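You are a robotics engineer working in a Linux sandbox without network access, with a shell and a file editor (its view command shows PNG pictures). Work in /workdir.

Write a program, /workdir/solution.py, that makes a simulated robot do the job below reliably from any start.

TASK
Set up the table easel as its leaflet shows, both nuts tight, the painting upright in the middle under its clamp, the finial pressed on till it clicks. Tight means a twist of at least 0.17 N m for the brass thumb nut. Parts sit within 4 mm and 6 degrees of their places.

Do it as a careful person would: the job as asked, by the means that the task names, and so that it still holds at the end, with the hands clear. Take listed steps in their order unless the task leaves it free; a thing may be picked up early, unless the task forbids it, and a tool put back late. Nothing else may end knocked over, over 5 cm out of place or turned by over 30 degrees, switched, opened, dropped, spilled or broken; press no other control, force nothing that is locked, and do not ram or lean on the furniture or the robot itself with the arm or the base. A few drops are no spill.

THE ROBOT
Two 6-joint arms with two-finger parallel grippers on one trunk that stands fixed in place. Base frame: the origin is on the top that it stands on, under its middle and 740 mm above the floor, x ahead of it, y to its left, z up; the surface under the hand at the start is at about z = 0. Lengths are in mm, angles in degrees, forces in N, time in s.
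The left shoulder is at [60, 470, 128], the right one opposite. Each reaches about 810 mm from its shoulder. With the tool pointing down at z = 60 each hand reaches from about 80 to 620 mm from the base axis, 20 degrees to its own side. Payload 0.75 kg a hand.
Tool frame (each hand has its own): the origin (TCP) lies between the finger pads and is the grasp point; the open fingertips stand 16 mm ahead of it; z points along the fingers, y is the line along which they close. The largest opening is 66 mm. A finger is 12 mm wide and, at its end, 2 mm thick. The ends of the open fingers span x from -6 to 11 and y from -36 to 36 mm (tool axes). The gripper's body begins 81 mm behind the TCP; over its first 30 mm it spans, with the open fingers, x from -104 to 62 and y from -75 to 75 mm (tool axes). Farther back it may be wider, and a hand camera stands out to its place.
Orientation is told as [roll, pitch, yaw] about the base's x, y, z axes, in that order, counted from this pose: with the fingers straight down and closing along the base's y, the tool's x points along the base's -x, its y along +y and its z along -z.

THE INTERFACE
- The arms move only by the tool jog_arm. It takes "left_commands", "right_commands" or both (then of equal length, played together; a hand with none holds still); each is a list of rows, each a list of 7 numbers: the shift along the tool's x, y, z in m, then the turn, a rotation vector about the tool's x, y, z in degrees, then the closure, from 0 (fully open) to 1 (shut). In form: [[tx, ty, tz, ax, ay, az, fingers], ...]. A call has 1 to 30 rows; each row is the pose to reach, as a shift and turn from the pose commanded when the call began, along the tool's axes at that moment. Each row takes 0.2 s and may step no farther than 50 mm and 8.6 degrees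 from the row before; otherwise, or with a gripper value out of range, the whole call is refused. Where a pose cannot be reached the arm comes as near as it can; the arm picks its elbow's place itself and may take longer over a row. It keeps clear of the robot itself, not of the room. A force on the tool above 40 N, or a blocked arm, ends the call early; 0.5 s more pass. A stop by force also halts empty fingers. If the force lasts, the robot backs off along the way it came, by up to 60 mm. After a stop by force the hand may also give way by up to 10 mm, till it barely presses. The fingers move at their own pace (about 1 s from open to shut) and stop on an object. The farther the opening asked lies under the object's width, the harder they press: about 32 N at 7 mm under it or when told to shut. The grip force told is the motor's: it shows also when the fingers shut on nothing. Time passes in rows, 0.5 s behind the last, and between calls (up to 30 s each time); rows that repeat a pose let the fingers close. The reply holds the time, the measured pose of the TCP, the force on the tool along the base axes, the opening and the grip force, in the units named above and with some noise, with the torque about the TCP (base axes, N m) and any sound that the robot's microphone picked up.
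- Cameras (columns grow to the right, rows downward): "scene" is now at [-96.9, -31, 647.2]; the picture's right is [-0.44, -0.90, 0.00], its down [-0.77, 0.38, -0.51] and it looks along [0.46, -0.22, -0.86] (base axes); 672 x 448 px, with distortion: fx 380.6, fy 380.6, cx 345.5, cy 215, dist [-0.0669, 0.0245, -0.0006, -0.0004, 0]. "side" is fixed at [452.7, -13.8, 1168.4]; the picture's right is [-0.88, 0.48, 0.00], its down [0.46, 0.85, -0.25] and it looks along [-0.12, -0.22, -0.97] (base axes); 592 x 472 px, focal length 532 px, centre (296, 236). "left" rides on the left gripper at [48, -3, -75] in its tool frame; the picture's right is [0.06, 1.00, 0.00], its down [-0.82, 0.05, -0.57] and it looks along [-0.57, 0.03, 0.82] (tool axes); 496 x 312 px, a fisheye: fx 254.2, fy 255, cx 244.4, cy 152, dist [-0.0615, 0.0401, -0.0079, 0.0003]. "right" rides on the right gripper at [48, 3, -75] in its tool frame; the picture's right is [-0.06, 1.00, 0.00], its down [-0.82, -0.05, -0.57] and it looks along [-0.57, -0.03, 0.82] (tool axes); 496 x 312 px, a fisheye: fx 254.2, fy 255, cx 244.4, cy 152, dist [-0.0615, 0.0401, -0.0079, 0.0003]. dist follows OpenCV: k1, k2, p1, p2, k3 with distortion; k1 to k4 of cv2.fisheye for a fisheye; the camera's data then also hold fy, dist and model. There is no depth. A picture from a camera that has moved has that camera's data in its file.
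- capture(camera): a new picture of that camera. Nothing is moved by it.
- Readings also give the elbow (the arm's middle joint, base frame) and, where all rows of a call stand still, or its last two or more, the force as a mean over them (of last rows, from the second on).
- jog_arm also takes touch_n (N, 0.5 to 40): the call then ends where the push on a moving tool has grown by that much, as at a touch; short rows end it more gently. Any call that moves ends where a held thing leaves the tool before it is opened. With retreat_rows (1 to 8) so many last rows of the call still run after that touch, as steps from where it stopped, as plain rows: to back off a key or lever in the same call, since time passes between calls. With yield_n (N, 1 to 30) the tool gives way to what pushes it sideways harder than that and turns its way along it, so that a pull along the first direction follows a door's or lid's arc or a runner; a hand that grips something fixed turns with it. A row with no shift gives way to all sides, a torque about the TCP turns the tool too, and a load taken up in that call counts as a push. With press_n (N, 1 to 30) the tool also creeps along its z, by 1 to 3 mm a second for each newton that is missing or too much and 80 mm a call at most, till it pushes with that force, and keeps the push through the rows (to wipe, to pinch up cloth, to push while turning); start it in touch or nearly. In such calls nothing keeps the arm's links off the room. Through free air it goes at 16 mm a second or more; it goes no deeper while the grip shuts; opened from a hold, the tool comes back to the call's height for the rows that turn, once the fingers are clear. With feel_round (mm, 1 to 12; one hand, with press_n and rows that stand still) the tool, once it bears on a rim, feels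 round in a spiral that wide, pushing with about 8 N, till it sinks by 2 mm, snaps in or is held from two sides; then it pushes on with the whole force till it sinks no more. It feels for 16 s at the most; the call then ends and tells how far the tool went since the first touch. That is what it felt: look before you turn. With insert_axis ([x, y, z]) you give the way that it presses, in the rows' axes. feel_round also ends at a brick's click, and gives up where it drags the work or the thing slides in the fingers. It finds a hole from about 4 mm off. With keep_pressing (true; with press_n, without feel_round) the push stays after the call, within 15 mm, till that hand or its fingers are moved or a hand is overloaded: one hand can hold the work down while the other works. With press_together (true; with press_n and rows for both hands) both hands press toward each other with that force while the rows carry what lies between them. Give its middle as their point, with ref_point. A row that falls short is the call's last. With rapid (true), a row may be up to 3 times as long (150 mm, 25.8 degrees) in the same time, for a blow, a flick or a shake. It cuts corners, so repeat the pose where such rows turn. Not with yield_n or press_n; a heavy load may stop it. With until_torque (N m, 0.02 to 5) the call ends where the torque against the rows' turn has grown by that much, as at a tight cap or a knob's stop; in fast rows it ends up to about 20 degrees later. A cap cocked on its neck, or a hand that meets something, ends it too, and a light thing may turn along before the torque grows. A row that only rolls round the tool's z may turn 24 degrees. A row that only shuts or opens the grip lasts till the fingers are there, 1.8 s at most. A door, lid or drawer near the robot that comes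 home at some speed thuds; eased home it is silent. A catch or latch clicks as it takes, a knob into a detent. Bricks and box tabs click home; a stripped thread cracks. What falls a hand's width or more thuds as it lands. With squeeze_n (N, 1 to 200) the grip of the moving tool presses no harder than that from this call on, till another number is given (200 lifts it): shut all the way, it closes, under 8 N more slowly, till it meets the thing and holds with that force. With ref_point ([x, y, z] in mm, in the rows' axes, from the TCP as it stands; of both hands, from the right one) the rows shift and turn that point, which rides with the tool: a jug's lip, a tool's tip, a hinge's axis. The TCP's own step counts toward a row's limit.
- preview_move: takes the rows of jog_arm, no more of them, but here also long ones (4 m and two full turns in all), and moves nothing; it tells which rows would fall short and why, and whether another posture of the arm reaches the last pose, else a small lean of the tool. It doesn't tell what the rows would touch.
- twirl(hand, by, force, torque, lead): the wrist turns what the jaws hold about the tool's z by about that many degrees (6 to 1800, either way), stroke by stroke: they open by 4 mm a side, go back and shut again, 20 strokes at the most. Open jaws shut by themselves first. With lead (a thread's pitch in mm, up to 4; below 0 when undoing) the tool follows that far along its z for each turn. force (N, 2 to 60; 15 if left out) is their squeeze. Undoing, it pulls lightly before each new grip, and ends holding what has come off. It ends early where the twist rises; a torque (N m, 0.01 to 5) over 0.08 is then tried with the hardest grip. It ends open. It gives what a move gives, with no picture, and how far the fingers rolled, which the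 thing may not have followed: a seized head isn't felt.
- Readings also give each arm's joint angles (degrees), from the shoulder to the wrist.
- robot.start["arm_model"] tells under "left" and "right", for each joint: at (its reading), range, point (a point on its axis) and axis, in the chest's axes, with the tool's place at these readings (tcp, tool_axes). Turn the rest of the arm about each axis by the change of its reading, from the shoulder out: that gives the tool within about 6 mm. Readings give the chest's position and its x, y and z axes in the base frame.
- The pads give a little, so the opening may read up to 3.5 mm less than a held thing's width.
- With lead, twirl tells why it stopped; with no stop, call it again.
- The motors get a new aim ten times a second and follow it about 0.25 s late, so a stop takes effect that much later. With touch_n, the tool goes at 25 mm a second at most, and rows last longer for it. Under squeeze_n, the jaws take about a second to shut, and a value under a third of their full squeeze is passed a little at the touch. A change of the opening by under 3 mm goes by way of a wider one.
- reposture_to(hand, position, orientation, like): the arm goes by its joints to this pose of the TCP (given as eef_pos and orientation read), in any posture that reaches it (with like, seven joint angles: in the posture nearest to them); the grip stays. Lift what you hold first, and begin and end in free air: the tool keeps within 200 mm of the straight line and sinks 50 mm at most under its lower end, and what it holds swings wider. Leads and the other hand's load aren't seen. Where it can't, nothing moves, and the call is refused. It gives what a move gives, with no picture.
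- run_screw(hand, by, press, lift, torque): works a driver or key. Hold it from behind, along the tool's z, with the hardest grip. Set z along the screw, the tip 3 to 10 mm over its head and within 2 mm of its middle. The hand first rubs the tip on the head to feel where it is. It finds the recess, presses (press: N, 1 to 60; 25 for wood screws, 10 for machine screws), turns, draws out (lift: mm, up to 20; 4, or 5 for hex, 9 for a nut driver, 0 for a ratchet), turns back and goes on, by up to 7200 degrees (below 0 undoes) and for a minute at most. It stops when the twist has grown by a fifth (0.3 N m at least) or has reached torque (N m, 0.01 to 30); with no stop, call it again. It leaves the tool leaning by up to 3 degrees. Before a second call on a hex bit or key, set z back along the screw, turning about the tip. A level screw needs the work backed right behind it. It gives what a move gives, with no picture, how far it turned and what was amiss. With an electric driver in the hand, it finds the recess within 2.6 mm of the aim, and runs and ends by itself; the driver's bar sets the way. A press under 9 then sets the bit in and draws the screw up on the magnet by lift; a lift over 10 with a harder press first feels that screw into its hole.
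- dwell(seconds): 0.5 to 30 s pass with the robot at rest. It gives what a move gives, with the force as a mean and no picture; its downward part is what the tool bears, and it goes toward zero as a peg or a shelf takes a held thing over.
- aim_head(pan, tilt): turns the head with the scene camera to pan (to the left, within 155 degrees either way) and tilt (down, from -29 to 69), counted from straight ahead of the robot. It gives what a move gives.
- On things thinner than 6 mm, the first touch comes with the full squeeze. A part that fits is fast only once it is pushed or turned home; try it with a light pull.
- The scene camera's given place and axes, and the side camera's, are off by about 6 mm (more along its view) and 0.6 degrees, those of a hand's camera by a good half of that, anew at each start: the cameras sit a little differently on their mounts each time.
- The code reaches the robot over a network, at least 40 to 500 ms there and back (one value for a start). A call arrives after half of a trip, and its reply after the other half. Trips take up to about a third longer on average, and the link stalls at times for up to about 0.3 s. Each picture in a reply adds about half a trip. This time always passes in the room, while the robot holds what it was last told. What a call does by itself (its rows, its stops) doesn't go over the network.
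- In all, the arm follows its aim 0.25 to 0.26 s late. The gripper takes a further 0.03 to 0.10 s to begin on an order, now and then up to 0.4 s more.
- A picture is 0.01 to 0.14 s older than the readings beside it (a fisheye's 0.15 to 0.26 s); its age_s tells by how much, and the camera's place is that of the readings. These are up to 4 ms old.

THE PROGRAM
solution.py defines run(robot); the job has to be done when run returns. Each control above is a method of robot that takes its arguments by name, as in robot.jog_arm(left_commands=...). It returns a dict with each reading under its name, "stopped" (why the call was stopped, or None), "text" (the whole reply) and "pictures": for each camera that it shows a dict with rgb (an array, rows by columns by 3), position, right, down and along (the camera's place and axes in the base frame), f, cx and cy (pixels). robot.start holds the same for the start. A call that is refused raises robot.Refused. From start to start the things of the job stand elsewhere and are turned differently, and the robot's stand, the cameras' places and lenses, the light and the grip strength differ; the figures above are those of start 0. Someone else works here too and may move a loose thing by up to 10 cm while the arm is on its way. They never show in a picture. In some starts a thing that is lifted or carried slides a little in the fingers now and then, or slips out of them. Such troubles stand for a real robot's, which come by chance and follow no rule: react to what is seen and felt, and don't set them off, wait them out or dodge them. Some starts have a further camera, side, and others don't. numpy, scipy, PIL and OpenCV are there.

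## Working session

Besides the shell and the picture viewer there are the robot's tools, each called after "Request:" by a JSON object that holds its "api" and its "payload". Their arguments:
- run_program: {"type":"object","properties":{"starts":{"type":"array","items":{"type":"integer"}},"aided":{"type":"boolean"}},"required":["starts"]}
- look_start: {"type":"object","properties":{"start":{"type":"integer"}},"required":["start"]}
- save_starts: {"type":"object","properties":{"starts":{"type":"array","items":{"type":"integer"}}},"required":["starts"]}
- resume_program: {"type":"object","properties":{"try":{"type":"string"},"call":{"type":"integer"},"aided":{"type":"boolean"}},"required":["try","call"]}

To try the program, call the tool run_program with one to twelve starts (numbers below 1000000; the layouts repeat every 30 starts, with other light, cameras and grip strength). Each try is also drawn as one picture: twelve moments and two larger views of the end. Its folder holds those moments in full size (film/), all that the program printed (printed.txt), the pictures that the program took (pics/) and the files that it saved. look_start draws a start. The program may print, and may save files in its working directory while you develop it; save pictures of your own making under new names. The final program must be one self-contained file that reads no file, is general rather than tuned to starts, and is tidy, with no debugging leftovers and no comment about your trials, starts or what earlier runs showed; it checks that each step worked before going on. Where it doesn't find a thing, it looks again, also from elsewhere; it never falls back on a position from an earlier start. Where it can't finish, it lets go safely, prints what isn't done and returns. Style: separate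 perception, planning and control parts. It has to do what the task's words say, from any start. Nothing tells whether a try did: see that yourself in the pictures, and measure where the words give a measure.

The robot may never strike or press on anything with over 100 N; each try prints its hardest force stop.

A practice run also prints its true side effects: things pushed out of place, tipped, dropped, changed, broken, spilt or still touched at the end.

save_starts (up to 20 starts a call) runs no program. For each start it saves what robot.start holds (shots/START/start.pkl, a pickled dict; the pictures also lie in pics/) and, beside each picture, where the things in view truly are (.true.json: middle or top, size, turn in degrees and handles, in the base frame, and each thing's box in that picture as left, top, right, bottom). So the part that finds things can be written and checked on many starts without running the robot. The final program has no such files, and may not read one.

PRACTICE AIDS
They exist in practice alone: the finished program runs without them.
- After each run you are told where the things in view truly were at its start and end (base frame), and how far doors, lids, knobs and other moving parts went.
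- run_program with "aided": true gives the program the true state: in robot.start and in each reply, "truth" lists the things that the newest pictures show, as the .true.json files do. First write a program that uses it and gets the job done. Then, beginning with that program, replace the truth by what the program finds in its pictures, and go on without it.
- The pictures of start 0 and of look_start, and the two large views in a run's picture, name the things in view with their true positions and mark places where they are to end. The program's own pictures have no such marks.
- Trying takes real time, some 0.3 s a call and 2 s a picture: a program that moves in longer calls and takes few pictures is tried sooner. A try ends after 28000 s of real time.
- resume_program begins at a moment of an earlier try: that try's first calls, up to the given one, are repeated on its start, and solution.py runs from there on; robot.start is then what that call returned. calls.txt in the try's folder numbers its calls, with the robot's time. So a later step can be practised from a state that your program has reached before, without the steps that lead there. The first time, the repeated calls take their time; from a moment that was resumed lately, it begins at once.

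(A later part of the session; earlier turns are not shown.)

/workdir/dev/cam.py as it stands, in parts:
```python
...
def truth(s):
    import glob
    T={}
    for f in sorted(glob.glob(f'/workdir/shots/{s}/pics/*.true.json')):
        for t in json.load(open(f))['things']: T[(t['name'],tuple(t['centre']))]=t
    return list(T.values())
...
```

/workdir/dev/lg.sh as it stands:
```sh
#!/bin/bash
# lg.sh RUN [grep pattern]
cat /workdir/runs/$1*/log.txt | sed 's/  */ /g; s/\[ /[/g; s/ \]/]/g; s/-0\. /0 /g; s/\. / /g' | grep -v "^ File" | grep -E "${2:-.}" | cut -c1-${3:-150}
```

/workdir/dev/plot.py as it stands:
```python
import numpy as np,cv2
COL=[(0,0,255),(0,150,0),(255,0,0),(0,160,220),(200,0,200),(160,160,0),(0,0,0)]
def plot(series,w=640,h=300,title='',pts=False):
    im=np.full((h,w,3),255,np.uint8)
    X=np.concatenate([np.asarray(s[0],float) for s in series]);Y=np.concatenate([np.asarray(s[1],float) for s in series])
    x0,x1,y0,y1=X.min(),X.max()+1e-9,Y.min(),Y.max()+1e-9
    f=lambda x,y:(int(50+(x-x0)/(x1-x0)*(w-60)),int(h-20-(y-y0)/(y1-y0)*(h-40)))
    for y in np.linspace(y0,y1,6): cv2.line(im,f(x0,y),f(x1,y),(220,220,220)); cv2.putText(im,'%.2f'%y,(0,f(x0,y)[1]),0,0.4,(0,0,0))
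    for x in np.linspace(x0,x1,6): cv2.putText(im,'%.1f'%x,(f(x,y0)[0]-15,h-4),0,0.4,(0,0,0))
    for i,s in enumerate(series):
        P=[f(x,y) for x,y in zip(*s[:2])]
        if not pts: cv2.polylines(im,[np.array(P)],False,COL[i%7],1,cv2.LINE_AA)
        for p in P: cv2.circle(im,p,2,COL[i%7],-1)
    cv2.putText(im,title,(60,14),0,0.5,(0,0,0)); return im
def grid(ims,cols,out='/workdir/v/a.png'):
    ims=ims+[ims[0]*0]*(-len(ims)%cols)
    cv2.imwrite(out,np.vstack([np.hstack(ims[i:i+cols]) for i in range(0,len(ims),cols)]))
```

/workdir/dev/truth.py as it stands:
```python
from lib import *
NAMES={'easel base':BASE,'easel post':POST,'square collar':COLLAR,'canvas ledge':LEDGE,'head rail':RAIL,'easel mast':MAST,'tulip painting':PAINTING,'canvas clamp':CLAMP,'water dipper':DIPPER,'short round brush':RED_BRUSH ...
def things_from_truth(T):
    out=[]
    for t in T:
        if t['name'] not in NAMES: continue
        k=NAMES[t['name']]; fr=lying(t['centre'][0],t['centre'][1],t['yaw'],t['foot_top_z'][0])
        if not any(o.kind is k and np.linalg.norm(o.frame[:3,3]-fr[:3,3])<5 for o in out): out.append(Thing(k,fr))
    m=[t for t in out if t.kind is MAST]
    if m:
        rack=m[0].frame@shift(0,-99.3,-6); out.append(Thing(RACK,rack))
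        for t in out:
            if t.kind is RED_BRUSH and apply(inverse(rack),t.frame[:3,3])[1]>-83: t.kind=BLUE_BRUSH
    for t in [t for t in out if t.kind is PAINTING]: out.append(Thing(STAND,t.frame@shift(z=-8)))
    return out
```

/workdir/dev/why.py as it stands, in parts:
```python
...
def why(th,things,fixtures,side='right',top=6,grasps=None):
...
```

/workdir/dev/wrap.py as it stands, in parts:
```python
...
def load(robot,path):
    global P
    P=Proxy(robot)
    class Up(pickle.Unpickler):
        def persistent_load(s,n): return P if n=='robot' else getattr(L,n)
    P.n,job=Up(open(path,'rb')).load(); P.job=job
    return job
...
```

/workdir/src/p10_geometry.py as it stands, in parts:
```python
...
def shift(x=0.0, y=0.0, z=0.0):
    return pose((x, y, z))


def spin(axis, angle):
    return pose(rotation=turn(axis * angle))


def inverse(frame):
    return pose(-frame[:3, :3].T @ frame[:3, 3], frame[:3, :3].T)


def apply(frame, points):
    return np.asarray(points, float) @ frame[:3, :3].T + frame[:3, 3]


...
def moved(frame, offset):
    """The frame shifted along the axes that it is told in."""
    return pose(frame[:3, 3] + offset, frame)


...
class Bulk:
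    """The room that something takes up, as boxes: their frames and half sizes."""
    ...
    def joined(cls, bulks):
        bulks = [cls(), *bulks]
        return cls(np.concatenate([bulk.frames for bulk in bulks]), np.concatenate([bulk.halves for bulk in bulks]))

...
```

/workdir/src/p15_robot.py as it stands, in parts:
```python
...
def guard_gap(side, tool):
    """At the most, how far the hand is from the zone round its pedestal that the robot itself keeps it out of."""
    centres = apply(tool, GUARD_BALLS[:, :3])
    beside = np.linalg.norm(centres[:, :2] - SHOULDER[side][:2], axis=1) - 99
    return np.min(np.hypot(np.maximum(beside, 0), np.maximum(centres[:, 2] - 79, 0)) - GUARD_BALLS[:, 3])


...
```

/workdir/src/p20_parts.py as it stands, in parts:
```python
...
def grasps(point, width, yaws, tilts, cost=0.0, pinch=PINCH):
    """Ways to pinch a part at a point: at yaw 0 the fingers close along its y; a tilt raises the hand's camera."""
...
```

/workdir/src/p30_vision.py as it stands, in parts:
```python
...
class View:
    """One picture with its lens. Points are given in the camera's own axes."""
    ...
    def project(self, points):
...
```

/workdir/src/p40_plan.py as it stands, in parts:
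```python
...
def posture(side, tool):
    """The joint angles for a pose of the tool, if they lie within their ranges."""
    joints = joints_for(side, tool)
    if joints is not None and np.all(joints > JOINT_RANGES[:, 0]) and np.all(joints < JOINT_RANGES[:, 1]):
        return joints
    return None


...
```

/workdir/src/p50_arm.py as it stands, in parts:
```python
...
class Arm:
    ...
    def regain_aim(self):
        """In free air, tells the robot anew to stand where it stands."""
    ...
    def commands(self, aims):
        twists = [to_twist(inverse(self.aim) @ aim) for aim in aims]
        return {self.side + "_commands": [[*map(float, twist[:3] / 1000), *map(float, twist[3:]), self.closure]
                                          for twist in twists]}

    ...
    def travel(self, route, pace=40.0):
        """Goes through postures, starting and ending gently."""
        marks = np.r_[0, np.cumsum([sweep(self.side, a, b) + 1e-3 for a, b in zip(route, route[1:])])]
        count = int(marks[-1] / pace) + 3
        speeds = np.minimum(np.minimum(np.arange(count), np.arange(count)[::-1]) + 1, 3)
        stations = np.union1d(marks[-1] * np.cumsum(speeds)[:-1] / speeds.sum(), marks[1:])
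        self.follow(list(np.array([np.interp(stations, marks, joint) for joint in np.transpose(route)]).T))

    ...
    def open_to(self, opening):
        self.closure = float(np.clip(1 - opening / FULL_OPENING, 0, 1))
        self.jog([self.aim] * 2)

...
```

```bash
cd /workdir && dev/lg.sh 035_start110 'ledge|calibrated'; python3 - <<'EOF'
import sys; sys.path.insert(0,'/workdir/dev')
from lib import *
from why import why
from truth import things_from_truth
for s,k in((1,NUT),(5,NUT),(19,NUT),(26,NUT)):
    things=things_from_truth(C.truth(s))
    th=min([t for t in things if t.kind is k],key=lambda t:np.linalg.norm(t.frame[:2,3]-(60,-470))); print(s,th.frame[:3,3],[(t.kind.name,t.frame[:2,3].round()) for t in things if t is not th and np.linalg.norm(t.frame[:2,3]-th.frame[:2,3])<130])
    for tilt in (28,40,52,-40,-52):
        why(th,things,Bulk.joined([FIXTURES,Bulk.of([(-600,900),(-900,-630),(0,1200)])]),'right',2,grasps((0,0,10),23.5,[0],[tilt],pinch=PINCH*Z))
EOF
```

```text
[6 8s] find ledge 1.86 [113 -5 -0.] -90 up [0 0 1.]
[18 59s] calibrated [-0.1 -0.2 0.1 0.5 4.3 -3.4] [1.7 -0.5 -0.3 0 0.4 0.3] [318.9 -216.3 -0.1] -99.6
[22 74s] fit ledge 0.95/485 [0.6 -4.2 -0.9 0.2 0 0.2]
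[22 74s] fit ledge 0.57/284 [-0.4 4 -0.3 -0.1 0 0.2]
[22 74s] confirm ledge True colour 0.84 [96 -6.] -90
[158 316s] STEP 4 ledge
1 [ 175. -471.    0.] [('red brush', array([ 241., -420.])), ('blue brush', array([ 286., -415.]))]
   right tilt 27 yaw 144 w 23: -4.0 guard@0
   right tilt 27 yaw 129 w 23: -4.4 fingers-fix6@0
   right tilt 39 yaw 144 w 23: -3.4 guard@0
   right tilt 39 yaw 158 w 23: -9.1 hand-red brush@0
   right tilt 51 yaw 158 w 23: -17.7 hand-nut@0
   right tilt 51 yaw -81 w 23: -20.1 hand-base@0
   right tilt -40 yaw -36 w 23: -1.9 guard@0
   right tilt -40 yaw 98 w 23: -18.6 fingers-fix11@0
   right tilt -52 yaw 98 w 23: -18.6 fingers-fix11@0
   right tilt -52 yaw 84 w 23: -19.4 hand-red brush@0
5 [ 181. -477.    0.] [('red brush', array([ 227., -407.])), ('blue brush', array([ 272., -409.])), ('nut', array([ 232., -492.])), ('finial', array([ 275., -489.]))]
   right tilt 27 yaw 156 w 23: 2.3 hand-red brush@0
   right tilt 27 yaw 142 w 23: -0.8 guard@0
   right tilt 39 yaw 172 w 23: -3.6 hand-red brush@1
   right tilt 39 yaw 142 w 23: -17.3 hand-dipper@0
   right tilt 51 yaw 172 w 23: -13.2 table
   right tilt 51 yaw -173 w 23: -21.1 hand-blue brush@1
   right tilt -40 yaw -38 w 23: -10.9 fore-fix24@2
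   right tilt -40 yaw 111 w 23: -24.4 fingers-fix11@0
   right tilt -52 yaw 97 w 23: -25.4 hand-red brush@0
   right tilt -52 yaw 111 w 23: -33.2 hand-fix11@0
19 [ 176. -445.    0.] [('red brush', array([ 254., -415.])), ('blue brush', array([ 298., -410.])), ('nut', array([ 135., -360.])), ('finial', array([ 252., -532.]))]
   right tilt 27 yaw 139 w 23: -6.8 hand-red brush@0
   right tilt 27 yaw 124 w 23: -9.0 guard@0
   right tilt 39 yaw 138 w 23: -6.8 hand-red brush@1
   right tilt 39 yaw -101 w 23: -9.2 hand-red brush@0
   right tilt 51 yaw 138 w 23: -13.2 table
   right tilt 51 yaw -86 w 23: -13.2 table
   right tilt -40 yaw -41 w 23: -6.8 hand-red brush@0
   right tilt -40 yaw 79 w 23: -9.2 hand-red brush@1
   right tilt -52 yaw 79 w 23: -6.8 hand-red brush@0
   right tilt -52 yaw -41 w 23: -10.2 fore-fix24@2
26 [ 171. -421.    0.] [('red brush', array([ 262., -392.])), ('nut', array([ 194., -373.]))]
   right tilt 27 yaw -102 w 23: -4.0 guard@0
   right tilt 27 yaw 138 w 23: -6.8 guard@0
   right tilt 39 yaw -102 w 23: -4.0 guard@0
   right tilt 39 yaw 138 w 23: -5.0 fingers-fix6@0
   right tilt 51 yaw 138 w 23: -13.2 table
   right tilt 51 yaw -102 w 23: -13.2 table
   right tilt -40 yaw 78 w 23: -4.0 guard@0
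   right tilt -40 yaw -42 w 23: -6.5 guard@0
   right tilt -52 yaw 78 w 23: -4.0 guard@0
   right tilt -52 yaw -42 w 23: -4.2 fingers-rack@0
```

```bash
cd /workdir && cat > solution.py <<'EOF'
import sys,pickle; sys.path.insert(0,'/workdir/dev')
from lib import *
def run(robot):
    job=Job(robot); arm=job.arms['right']; pics=[]
    for a in job.arms.values():
        a.regain_aim(); a.travel([a.joints,PARKED])
    robot.aim_head(pan=-50,tilt=40)
    def tool(x,y,z,yaw,tilt,roll=0): return shift(x,y,z)@spin(Z,yaw)@spin(X,roll)@POINTING_DOWN@spin(Y,tilt)
    for t,op in ((tool(120,-180,330,90,0),66),(tool(120,-180,330,90,0),40),(tool(120,-180,330,90,0),0),(tool(120,-180,330,0,0),40),(tool(120,-180,330,180,0),40)):
        q=posture('right',t)
        if q is None: print('no'); continue
        arm.closure=1-op/66; arm.travel([arm.joints,q]); arm.open_to(op)
        pics.append((robot.capture(camera='scene')['pictures']['scene'],arm.tool,op))
    pickle.dump(pics,open('hand.pkl','wb'))
    arm.travel([arm.joints,PARKED])
    arm.travel([arm.joints,posture('right',tool(260,-500,260,0,0))])
    for closure in (0.0,0.4,1.0):
        arm.closure=closure; out=[]
        for yaw,tilt,z in ((0,0,17),(0,15,17),(0,28,17),(0,15,31),(-30,28,17),(-90,0,17),(-60,15,17)):
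            lo,hi=95,190
            for _ in range(6):
                R=(lo+hi)/2; t=tool(60+R,-470,z,yaw,tilt)
                r=robot.preview_move(**arm.commands([moved(t,(40,0,60)),t]))['text']
                if 'fall short' in r: lo=R; why=r
                else: hi=R
            out.append('%d/%d/%d:%.0f'%(yaw,tilt,z,hi))
        print(closure,*out)
    print(why)
EOF
```

```text
(no output)
```

Request:
{"api": "run_program", "payload": {"starts": [1]}}

```text
start 1: the program ran to its end; ended at 47 s after 149 calls; force stops 0; side effects: none; picture: runs/040_start1/film.png
truly, at the start (base frame, mm): easel base middle [242.0, -230.0, 28.0], turned -90.0 degrees; easel post middle [336.0, -410.0, 84.0], turned -84.0 degrees; square collar middle [392.0, -129.0, 11.0], turned -105.0 degrees; easel post middle [390.0, -405.0, 84.0], turned -84.0 degrees; square collar middle [375.0, -31.0, 11.0], turned -89.0 degrees; canvas ledge middle [181.0, 13.0, 8.0], turned -99.0 degrees; head rail middle [308.0, 8.0, 7.0], turned -89.0 degrees; easel mast middle [445.0, -399.0, 106.0], turned -84.0 degrees; tulip painting middle [454.0, -27.0, 83.0], turned -107.0 degrees; canvas clamp middle [376.0, 73.0, 10.0], turned -113.0 degrees; water dipper middle [398.0, -504.0, 19.0], turned -84.0 degrees; short round brush middle [241.0, -420.0, 70.0], turned -84.0 degrees; short round brush middle [286.0, -415.0, 70.0], turned -84.0 degrees; brass thumb nut middle [294.0, -526.0, 7.0], turned -27.0 degrees; brass thumb nut middle [175.0, -471.0, 7.0], turned 9.0 degrees; wooden finial middle [348.0, -482.0, 11.0], turned 0.0 degrees
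truly, at the end (base frame, mm): easel base middle [242.0, -230.0, 28.0], turned -90.0 degrees; easel post middle [336.0, -410.0, 84.0], turned -84.0 degrees; square collar middle [392.0, -129.0, 11.0], turned -105.0 degrees; easel post middle [390.0, -405.0, 84.0], turned -84.0 degrees; square collar middle [375.0, -31.0, 11.0], turned -89.0 degrees; canvas ledge middle [181.0, 13.0, 8.0], turned -99.0 degrees; head rail middle [308.0, 8.0, 7.0], turned -89.0 degrees; easel mast middle [445.0, -399.0, 106.0], turned -84.0 degrees; tulip painting middle [454.0, -27.0, 83.0], turned -107.0 degrees; canvas clamp middle [376.0, 73.0, 10.0], turned -113.0 degrees; water dipper middle [398.0, -504.0, 19.0], turned -84.0 degrees; short round brush middle [241.0, -420.0, 70.0], turned -84.0 degrees; short round brush middle [286.0, -415.0, 70.0], turned -84.0 degrees; brass thumb nut middle [294.0, -526.0, 7.0], turned -27.0 degrees; brass thumb nut middle [175.0, -471.0, 7.0], turned 9.0 degrees; wooden finial middle [348.0, -482.0, 11.0], turned 0.0 degrees
0.0 0/0/17:141 0/15/17:128 0/28/17:120 0/15/31:128 -30/28/17:137 -90/0/17:159 -60/15/17:157
0.4 0/0/17:141 0/15/17:128 0/28/17:120 0/15/31:128 -30/28/17:137 -90/0/17:159 -60/15/17:157
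1.0 0/0/17:141 0/15/17:128 0/28/17:120 0/15/31:128 -30/28/17:137 -90/0/17:159 -60/15/17:157
right hand would fall short: row 2 (row 2: the arm would meet the robot's body; short by 3.0 mm and 0.0 degrees; no clear posture reaches the last pose from here; it does with the tool turned by [-7.0, 13.0, 4.0] degrees about the base axes)
```

```bash
cd /workdir && python3 - <<'EOF'
import sys,pickle; sys.path.insert(0,'/workdir/dev')
from lib import *
ims=[]
for pic,tool,op in pickle.load(open('runs/040_start1/hand.pkl','rb')):
    v=View(pic); k=3; im=cv2.resize((255*(v.rgb[:,:,::-1]/255)**.6).astype(np.uint8),None,fx=k,fy=k,interpolation=cv2.INTER_CUBIC)
    b=HAND_BULK.at(inverse(v.pose)@tool)
    for fr,h in zip(b.frames,b.halves):
        cs=np.array(list(itertools.product((-1,1),repeat=3)))
        for i,j in itertools.combinations(range(8),2):
            if np.abs(cs[i]-cs[j]).sum()==2:
                a,c=((v.project(apply(fr,cs[n]*h))+.5)*k for n in(i,j)); cv2.line(im,tuple(a.astype(int)),tuple(c.astype(int)),(0,0,255),1,cv2.LINE_AA)
    c=(v.project(apply(inverse(v.pose)@tool,(0,0,-90)))*k).astype(int); im=np.pad(im,((400,400),(400,400),(0,0)))
    ims.append(im[c[1]+400-250:c[1]+400+250,c[0]+400-250:c[0]+400+250])
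ims+=[ims[0]*0]*(-len(ims)%3)
cv2.imwrite('v/a.png',np.vstack([np.hstack(ims[i:i+3]) for i in range(0,len(ims),3)]))
EOF
```

```text
(no output)
```

View /workdir/v/a.png

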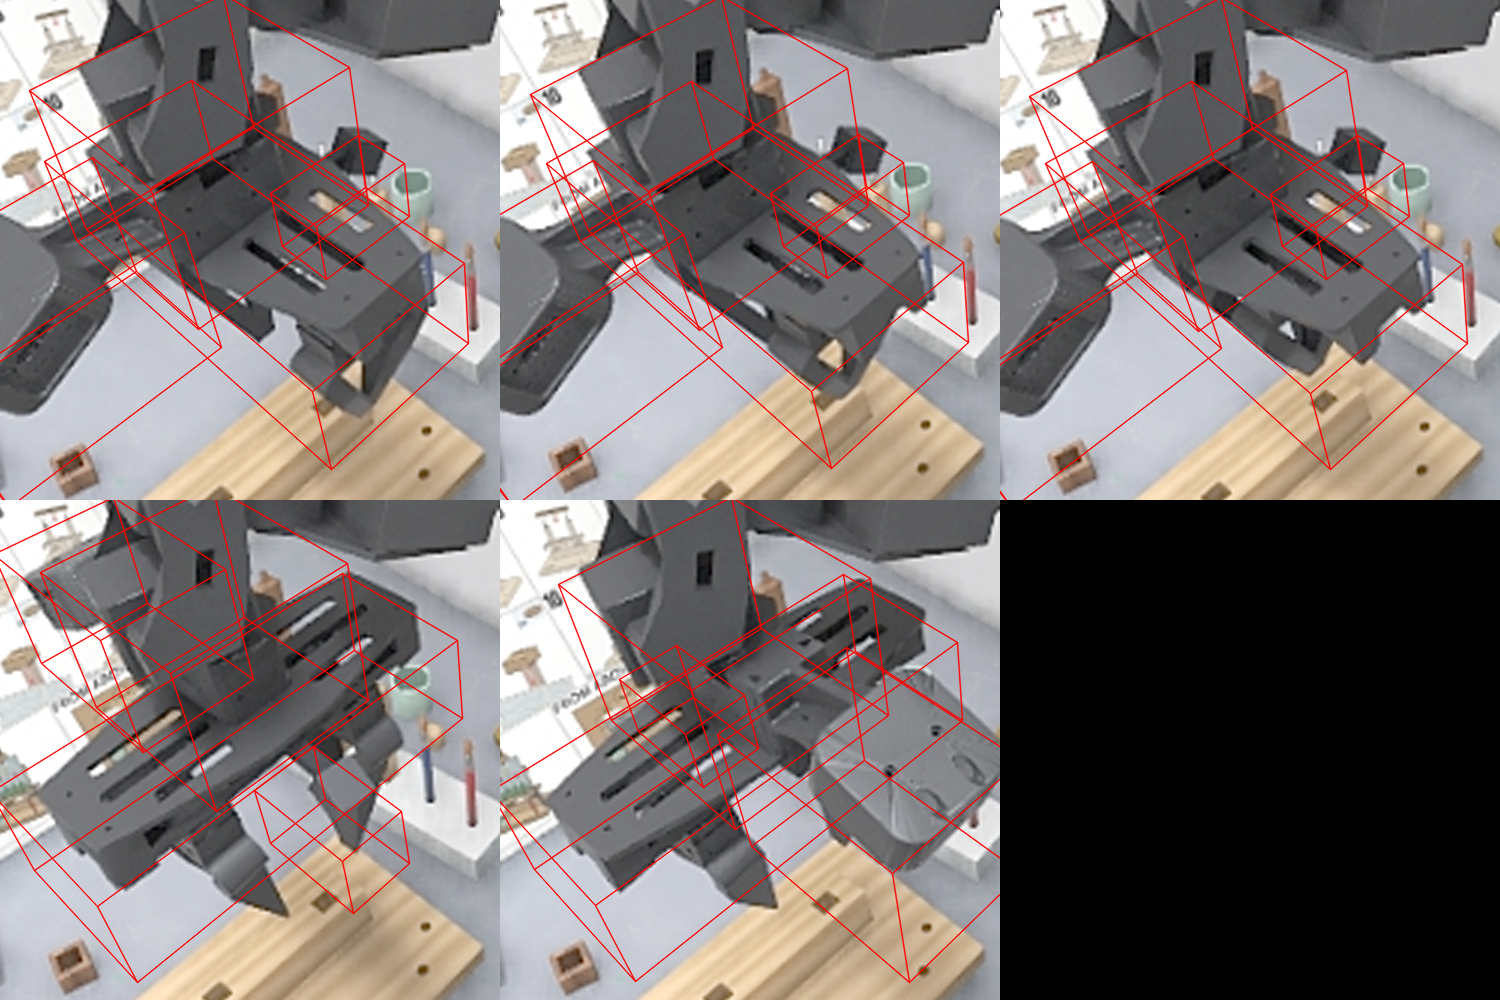

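```bash
cd /workdir && cat > solution.py <<'EOF'
import sys,pickle; sys.path.insert(0,'/workdir/dev')
from lib import *
def run(robot):
    job=Job(robot); arm=job.arms['right']; out=[]
    for a in job.arms.values():
        a.regain_aim(); a.travel([a.joints,PARKED])
    def tool(R,b,z,yaw,tilt): return shift(60,-470)@spin(Z,b)@shift(R,0,z)@spin(Z,yaw)@POINTING_DOWN@spin(Y,tilt)
    arm.travel([arm.joints,posture('right',tool(240,0,280,0,0))])
    for b in (-15,10,30,55):
        for yaw,tilt,z in [(y,t,15) for y in (-30,-12,0,12,30) for t in (0,15,28,40)]+[(y,t,15) for y in (-60,-90,90,140,-155) for t in (0,-28)]+[(0,0,60),(0,20,60),(0,0,100),(90,0,60)]:
            lo,hi,why=90,186,''
            for _ in range(6):
                R=(lo+hi)/2; t=tool(R,b,z,yaw,tilt)
                r=robot.preview_move(**arm.commands([tool(230,b,z+100,yaw,tilt),t]))['text']
                if 'fall short' in r: lo=R; why=r
                else: hi=R
            out.append((b,yaw,tilt,z,hi,tool(hi,b,z,yaw,tilt),why))
    pickle.dump(out,open('guard.pkl','wb'))
EOF
```

```text
(no output)
```

Request:
{"api": "run_program", "payload": {"starts": [1]}}

```text
start 1: the program ran to its end; ended at 47 s after 821 calls; force stops 0; side effects: none; picture: runs/041_start1/film.png
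truly, at the start (base frame, mm): easel base middle [242.0, -230.0, 28.0], turned -90.0 degrees; easel post middle [336.0, -410.0, 84.0], turned -84.0 degrees; square collar middle [392.0, -129.0, 11.0], turned -105.0 degrees; easel post middle [390.0, -405.0, 84.0], turned -84.0 degrees; square collar middle [375.0, -31.0, 11.0], turned -89.0 degrees; canvas ledge middle [181.0, 13.0, 8.0], turned -99.0 degrees; head rail middle [308.0, 8.0, 7.0], turned -89.0 degrees; easel mast middle [445.0, -399.0, 106.0], turned -84.0 degrees; tulip painting middle [454.0, -27.0, 83.0], turned -107.0 degrees; canvas clamp middle [376.0, 73.0, 10.0], turned -113.0 degrees; water dipper middle [398.0, -504.0, 19.0], turned -84.0 degrees; short round brush middle [241.0, -420.0, 70.0], turned -84.0 degrees; short round brush middle [286.0, -415.0, 70.0], turned -84.0 degrees; brass thumb nut middle [294.0, -526.0, 7.0], turned -27.0 degrees; brass thumb nut middle [175.0, -471.0, 7.0], turned 9.0 degrees; wooden finial middle [348.0, -482.0, 11.0], turned 0.0 degrees
truly, at the end (base frame, mm): easel base middle [242.0, -230.0, 28.0], turned -90.0 degrees; easel post middle [336.0, -410.0, 84.0], turned -84.0 degrees; square collar middle [392.0, -129.0, 11.0], turned -105.0 degrees; easel post middle [390.0, -405.0, 84.0], turned -84.0 degrees; square collar middle [375.0, -31.0, 11.0], turned -89.0 degrees; canvas ledge middle [181.0, 13.0, 8.0], turned -99.0 degrees; head rail middle [308.0, 8.0, 7.0], turned -89.0 degrees; easel mast middle [445.0, -399.0, 106.0], turned -84.0 degrees; tulip painting middle [454.0, -27.0, 83.0], turned -107.0 degrees; canvas clamp middle [376.0, 73.0, 10.0], turned -113.0 degrees; water dipper middle [398.0, -504.0, 19.0], turned -84.0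 degrees; short round brush middle [241.0, -420.0, 70.0], turned -84.0 degrees; short round brush middle [286.0, -415.0, 70.0], turned -84.0 degrees; brass thumb nut middle [294.0, -526.0, 7.0], turned -27.0 degrees; brass thumb nut middle [175.0, -471.0, 7.0], turned 9.0 degrees; wooden finial middle [348.0, -482.0, 11.0], turned 0.0 degrees
```

```bash
cd /workdir && python3 - <<'EOF'
import sys,pickle,re; sys.path.insert(0,'/workdir/dev')
from lib import *
G=pickle.load(open('runs/041_start1/guard.pkl','rb')); T={}
for b,yaw,tilt,z,R,t,why in G:
    T.setdefault((yaw,tilt,z),[]).append('%3d%s(%+3.0f)'%(R,'b' if "robot's body" in why else ' ' if not why else '?',guard_gap('right',t)))
for k,v in T.items(): print('%-16s'%str(k),*v)
print({re.sub(r'[-\d.]+','N',g[-1])[:130] for g in G})
EOF
```

```text
(-30, 0, 15)     165b(+25) 160b(+20) 157b(+17) 163b(+23)
(-30, 15, 15)    150b(+19) 147b(+16) 141b(+10) 150b(+19)
(-30, 28, 15)    141b(+10) 135b( +4) 133b( +3) 139b( +8)
(-30, 40, 15)    138b( +6) 130b( -1) 129b( -2) 135b( +4)
(-12, 0, 15)     150b(+22) 144b(+16) 141b(+13) 147b(+19)
(-12, 15, 15)    135b(+16) 129b(+11) 126b( +8) 132b(+14)
(-12, 28, 15)    126b( +7) 123b( +4) 120b( +1) 124b( +6)
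(-12, 40, 15)    121b( +2) 117b( -2) 117b( -2) 123b( +4)
(0, 0, 15)       139b(+19) 138b(+18) 133b(+13) 139b(+19)
(0, 15, 15)      126b(+16) 124b(+14) 121b(+11) 124b(+14)
(0, 28, 15)      120b( +9) 117b( +7) 115b( +5) 118b( +8)
(0, 40, 15)      115b( +5) 112b( +2) 112b( +2) 115b( +5)
(12, 0, 15)      139b(+12) 148b(+20) 145b(+17) 135b( +7)
(12, 15, 15)     124b( +6) 133b(+15) 129b(+11) 117b( -1)
(12, 28, 15)     115b( -3) 124b( +6) 123b( +4) 111b( -7)
(12, 40, 15)     112b( -6) 121b( +2) 121b( +2) 108b(-10)
(30, 0, 15)      156b(+16) 163b(+23) 162b(+22) 148b( +9)
(30, 15, 15)     142b(+12) 150b(+19) 147b(+16) 135b( +5)
(30, 28, 15)     132b( +1) 138b( +7) 138b( +7) 124b( -6)
(30, 40, 15)     126b( -5) 136b( +5) 135b( +4) 123b( -8)
(-60, 0, 15)     181b(+23) 172b(+14) 181b(+23) 178b(+20)
(-60, -28, 15)   186b( +6) 186b( +6) 186b( +6) 186b( +6)
(-90, 0, 15)     175b( +8) 174b( +6) 177b( +9) 174b( +6)
(-90, -28, 15)   174b( +7) 186b(+15) 183b(+13) 171b( +4)
(90, 0, 15)      177b( +9) 171b( +3) 175b( +8) 175b( +8)
(90, -28, 15)    186b(+15) 178b(+11) 175b( +9) 186b(+15)
(140, 0, 15)     174b(+10) 165b( +7) 168b( +8) 186?(+15)
(140, -28, 15)   148b(+14) 144b( +9) 139b( +5) 186?(+50)
(-155, 0, 15)    153b( +5) 159b( +8) 154b( +6) 151b( +3)
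(-155, -28, 15)  124b( +1) 135b(+11) 130b( +6) 117b( -6)
(0, 0, 60)       129b(+20) 129b(+20) 124b(+15) 127b(+18)
(0, 20, 60)      129b(+18) 127b(+17) 124b(+14) 127b(+17)
(0, 0, 100)      124b(+20) 123b(+19) 117b(+14) 121b(+17)
(90, 0, 60)      168b(+13) 160b( +8) 163b(+10) 165b(+11)
{"right hand would fall short: row N (row N: the arm would meet the robot's body; short by N mm and N degrees; no clear posture reac", 'right hand would fall short: row N, N (row N: joint N at its end (N is at the shoulder); short by N mm and N degrees; another post', "right hand would fall short: row N (row N: the arm would meet the robot's body; short by N mm and N degrees; another posture of th"}
```

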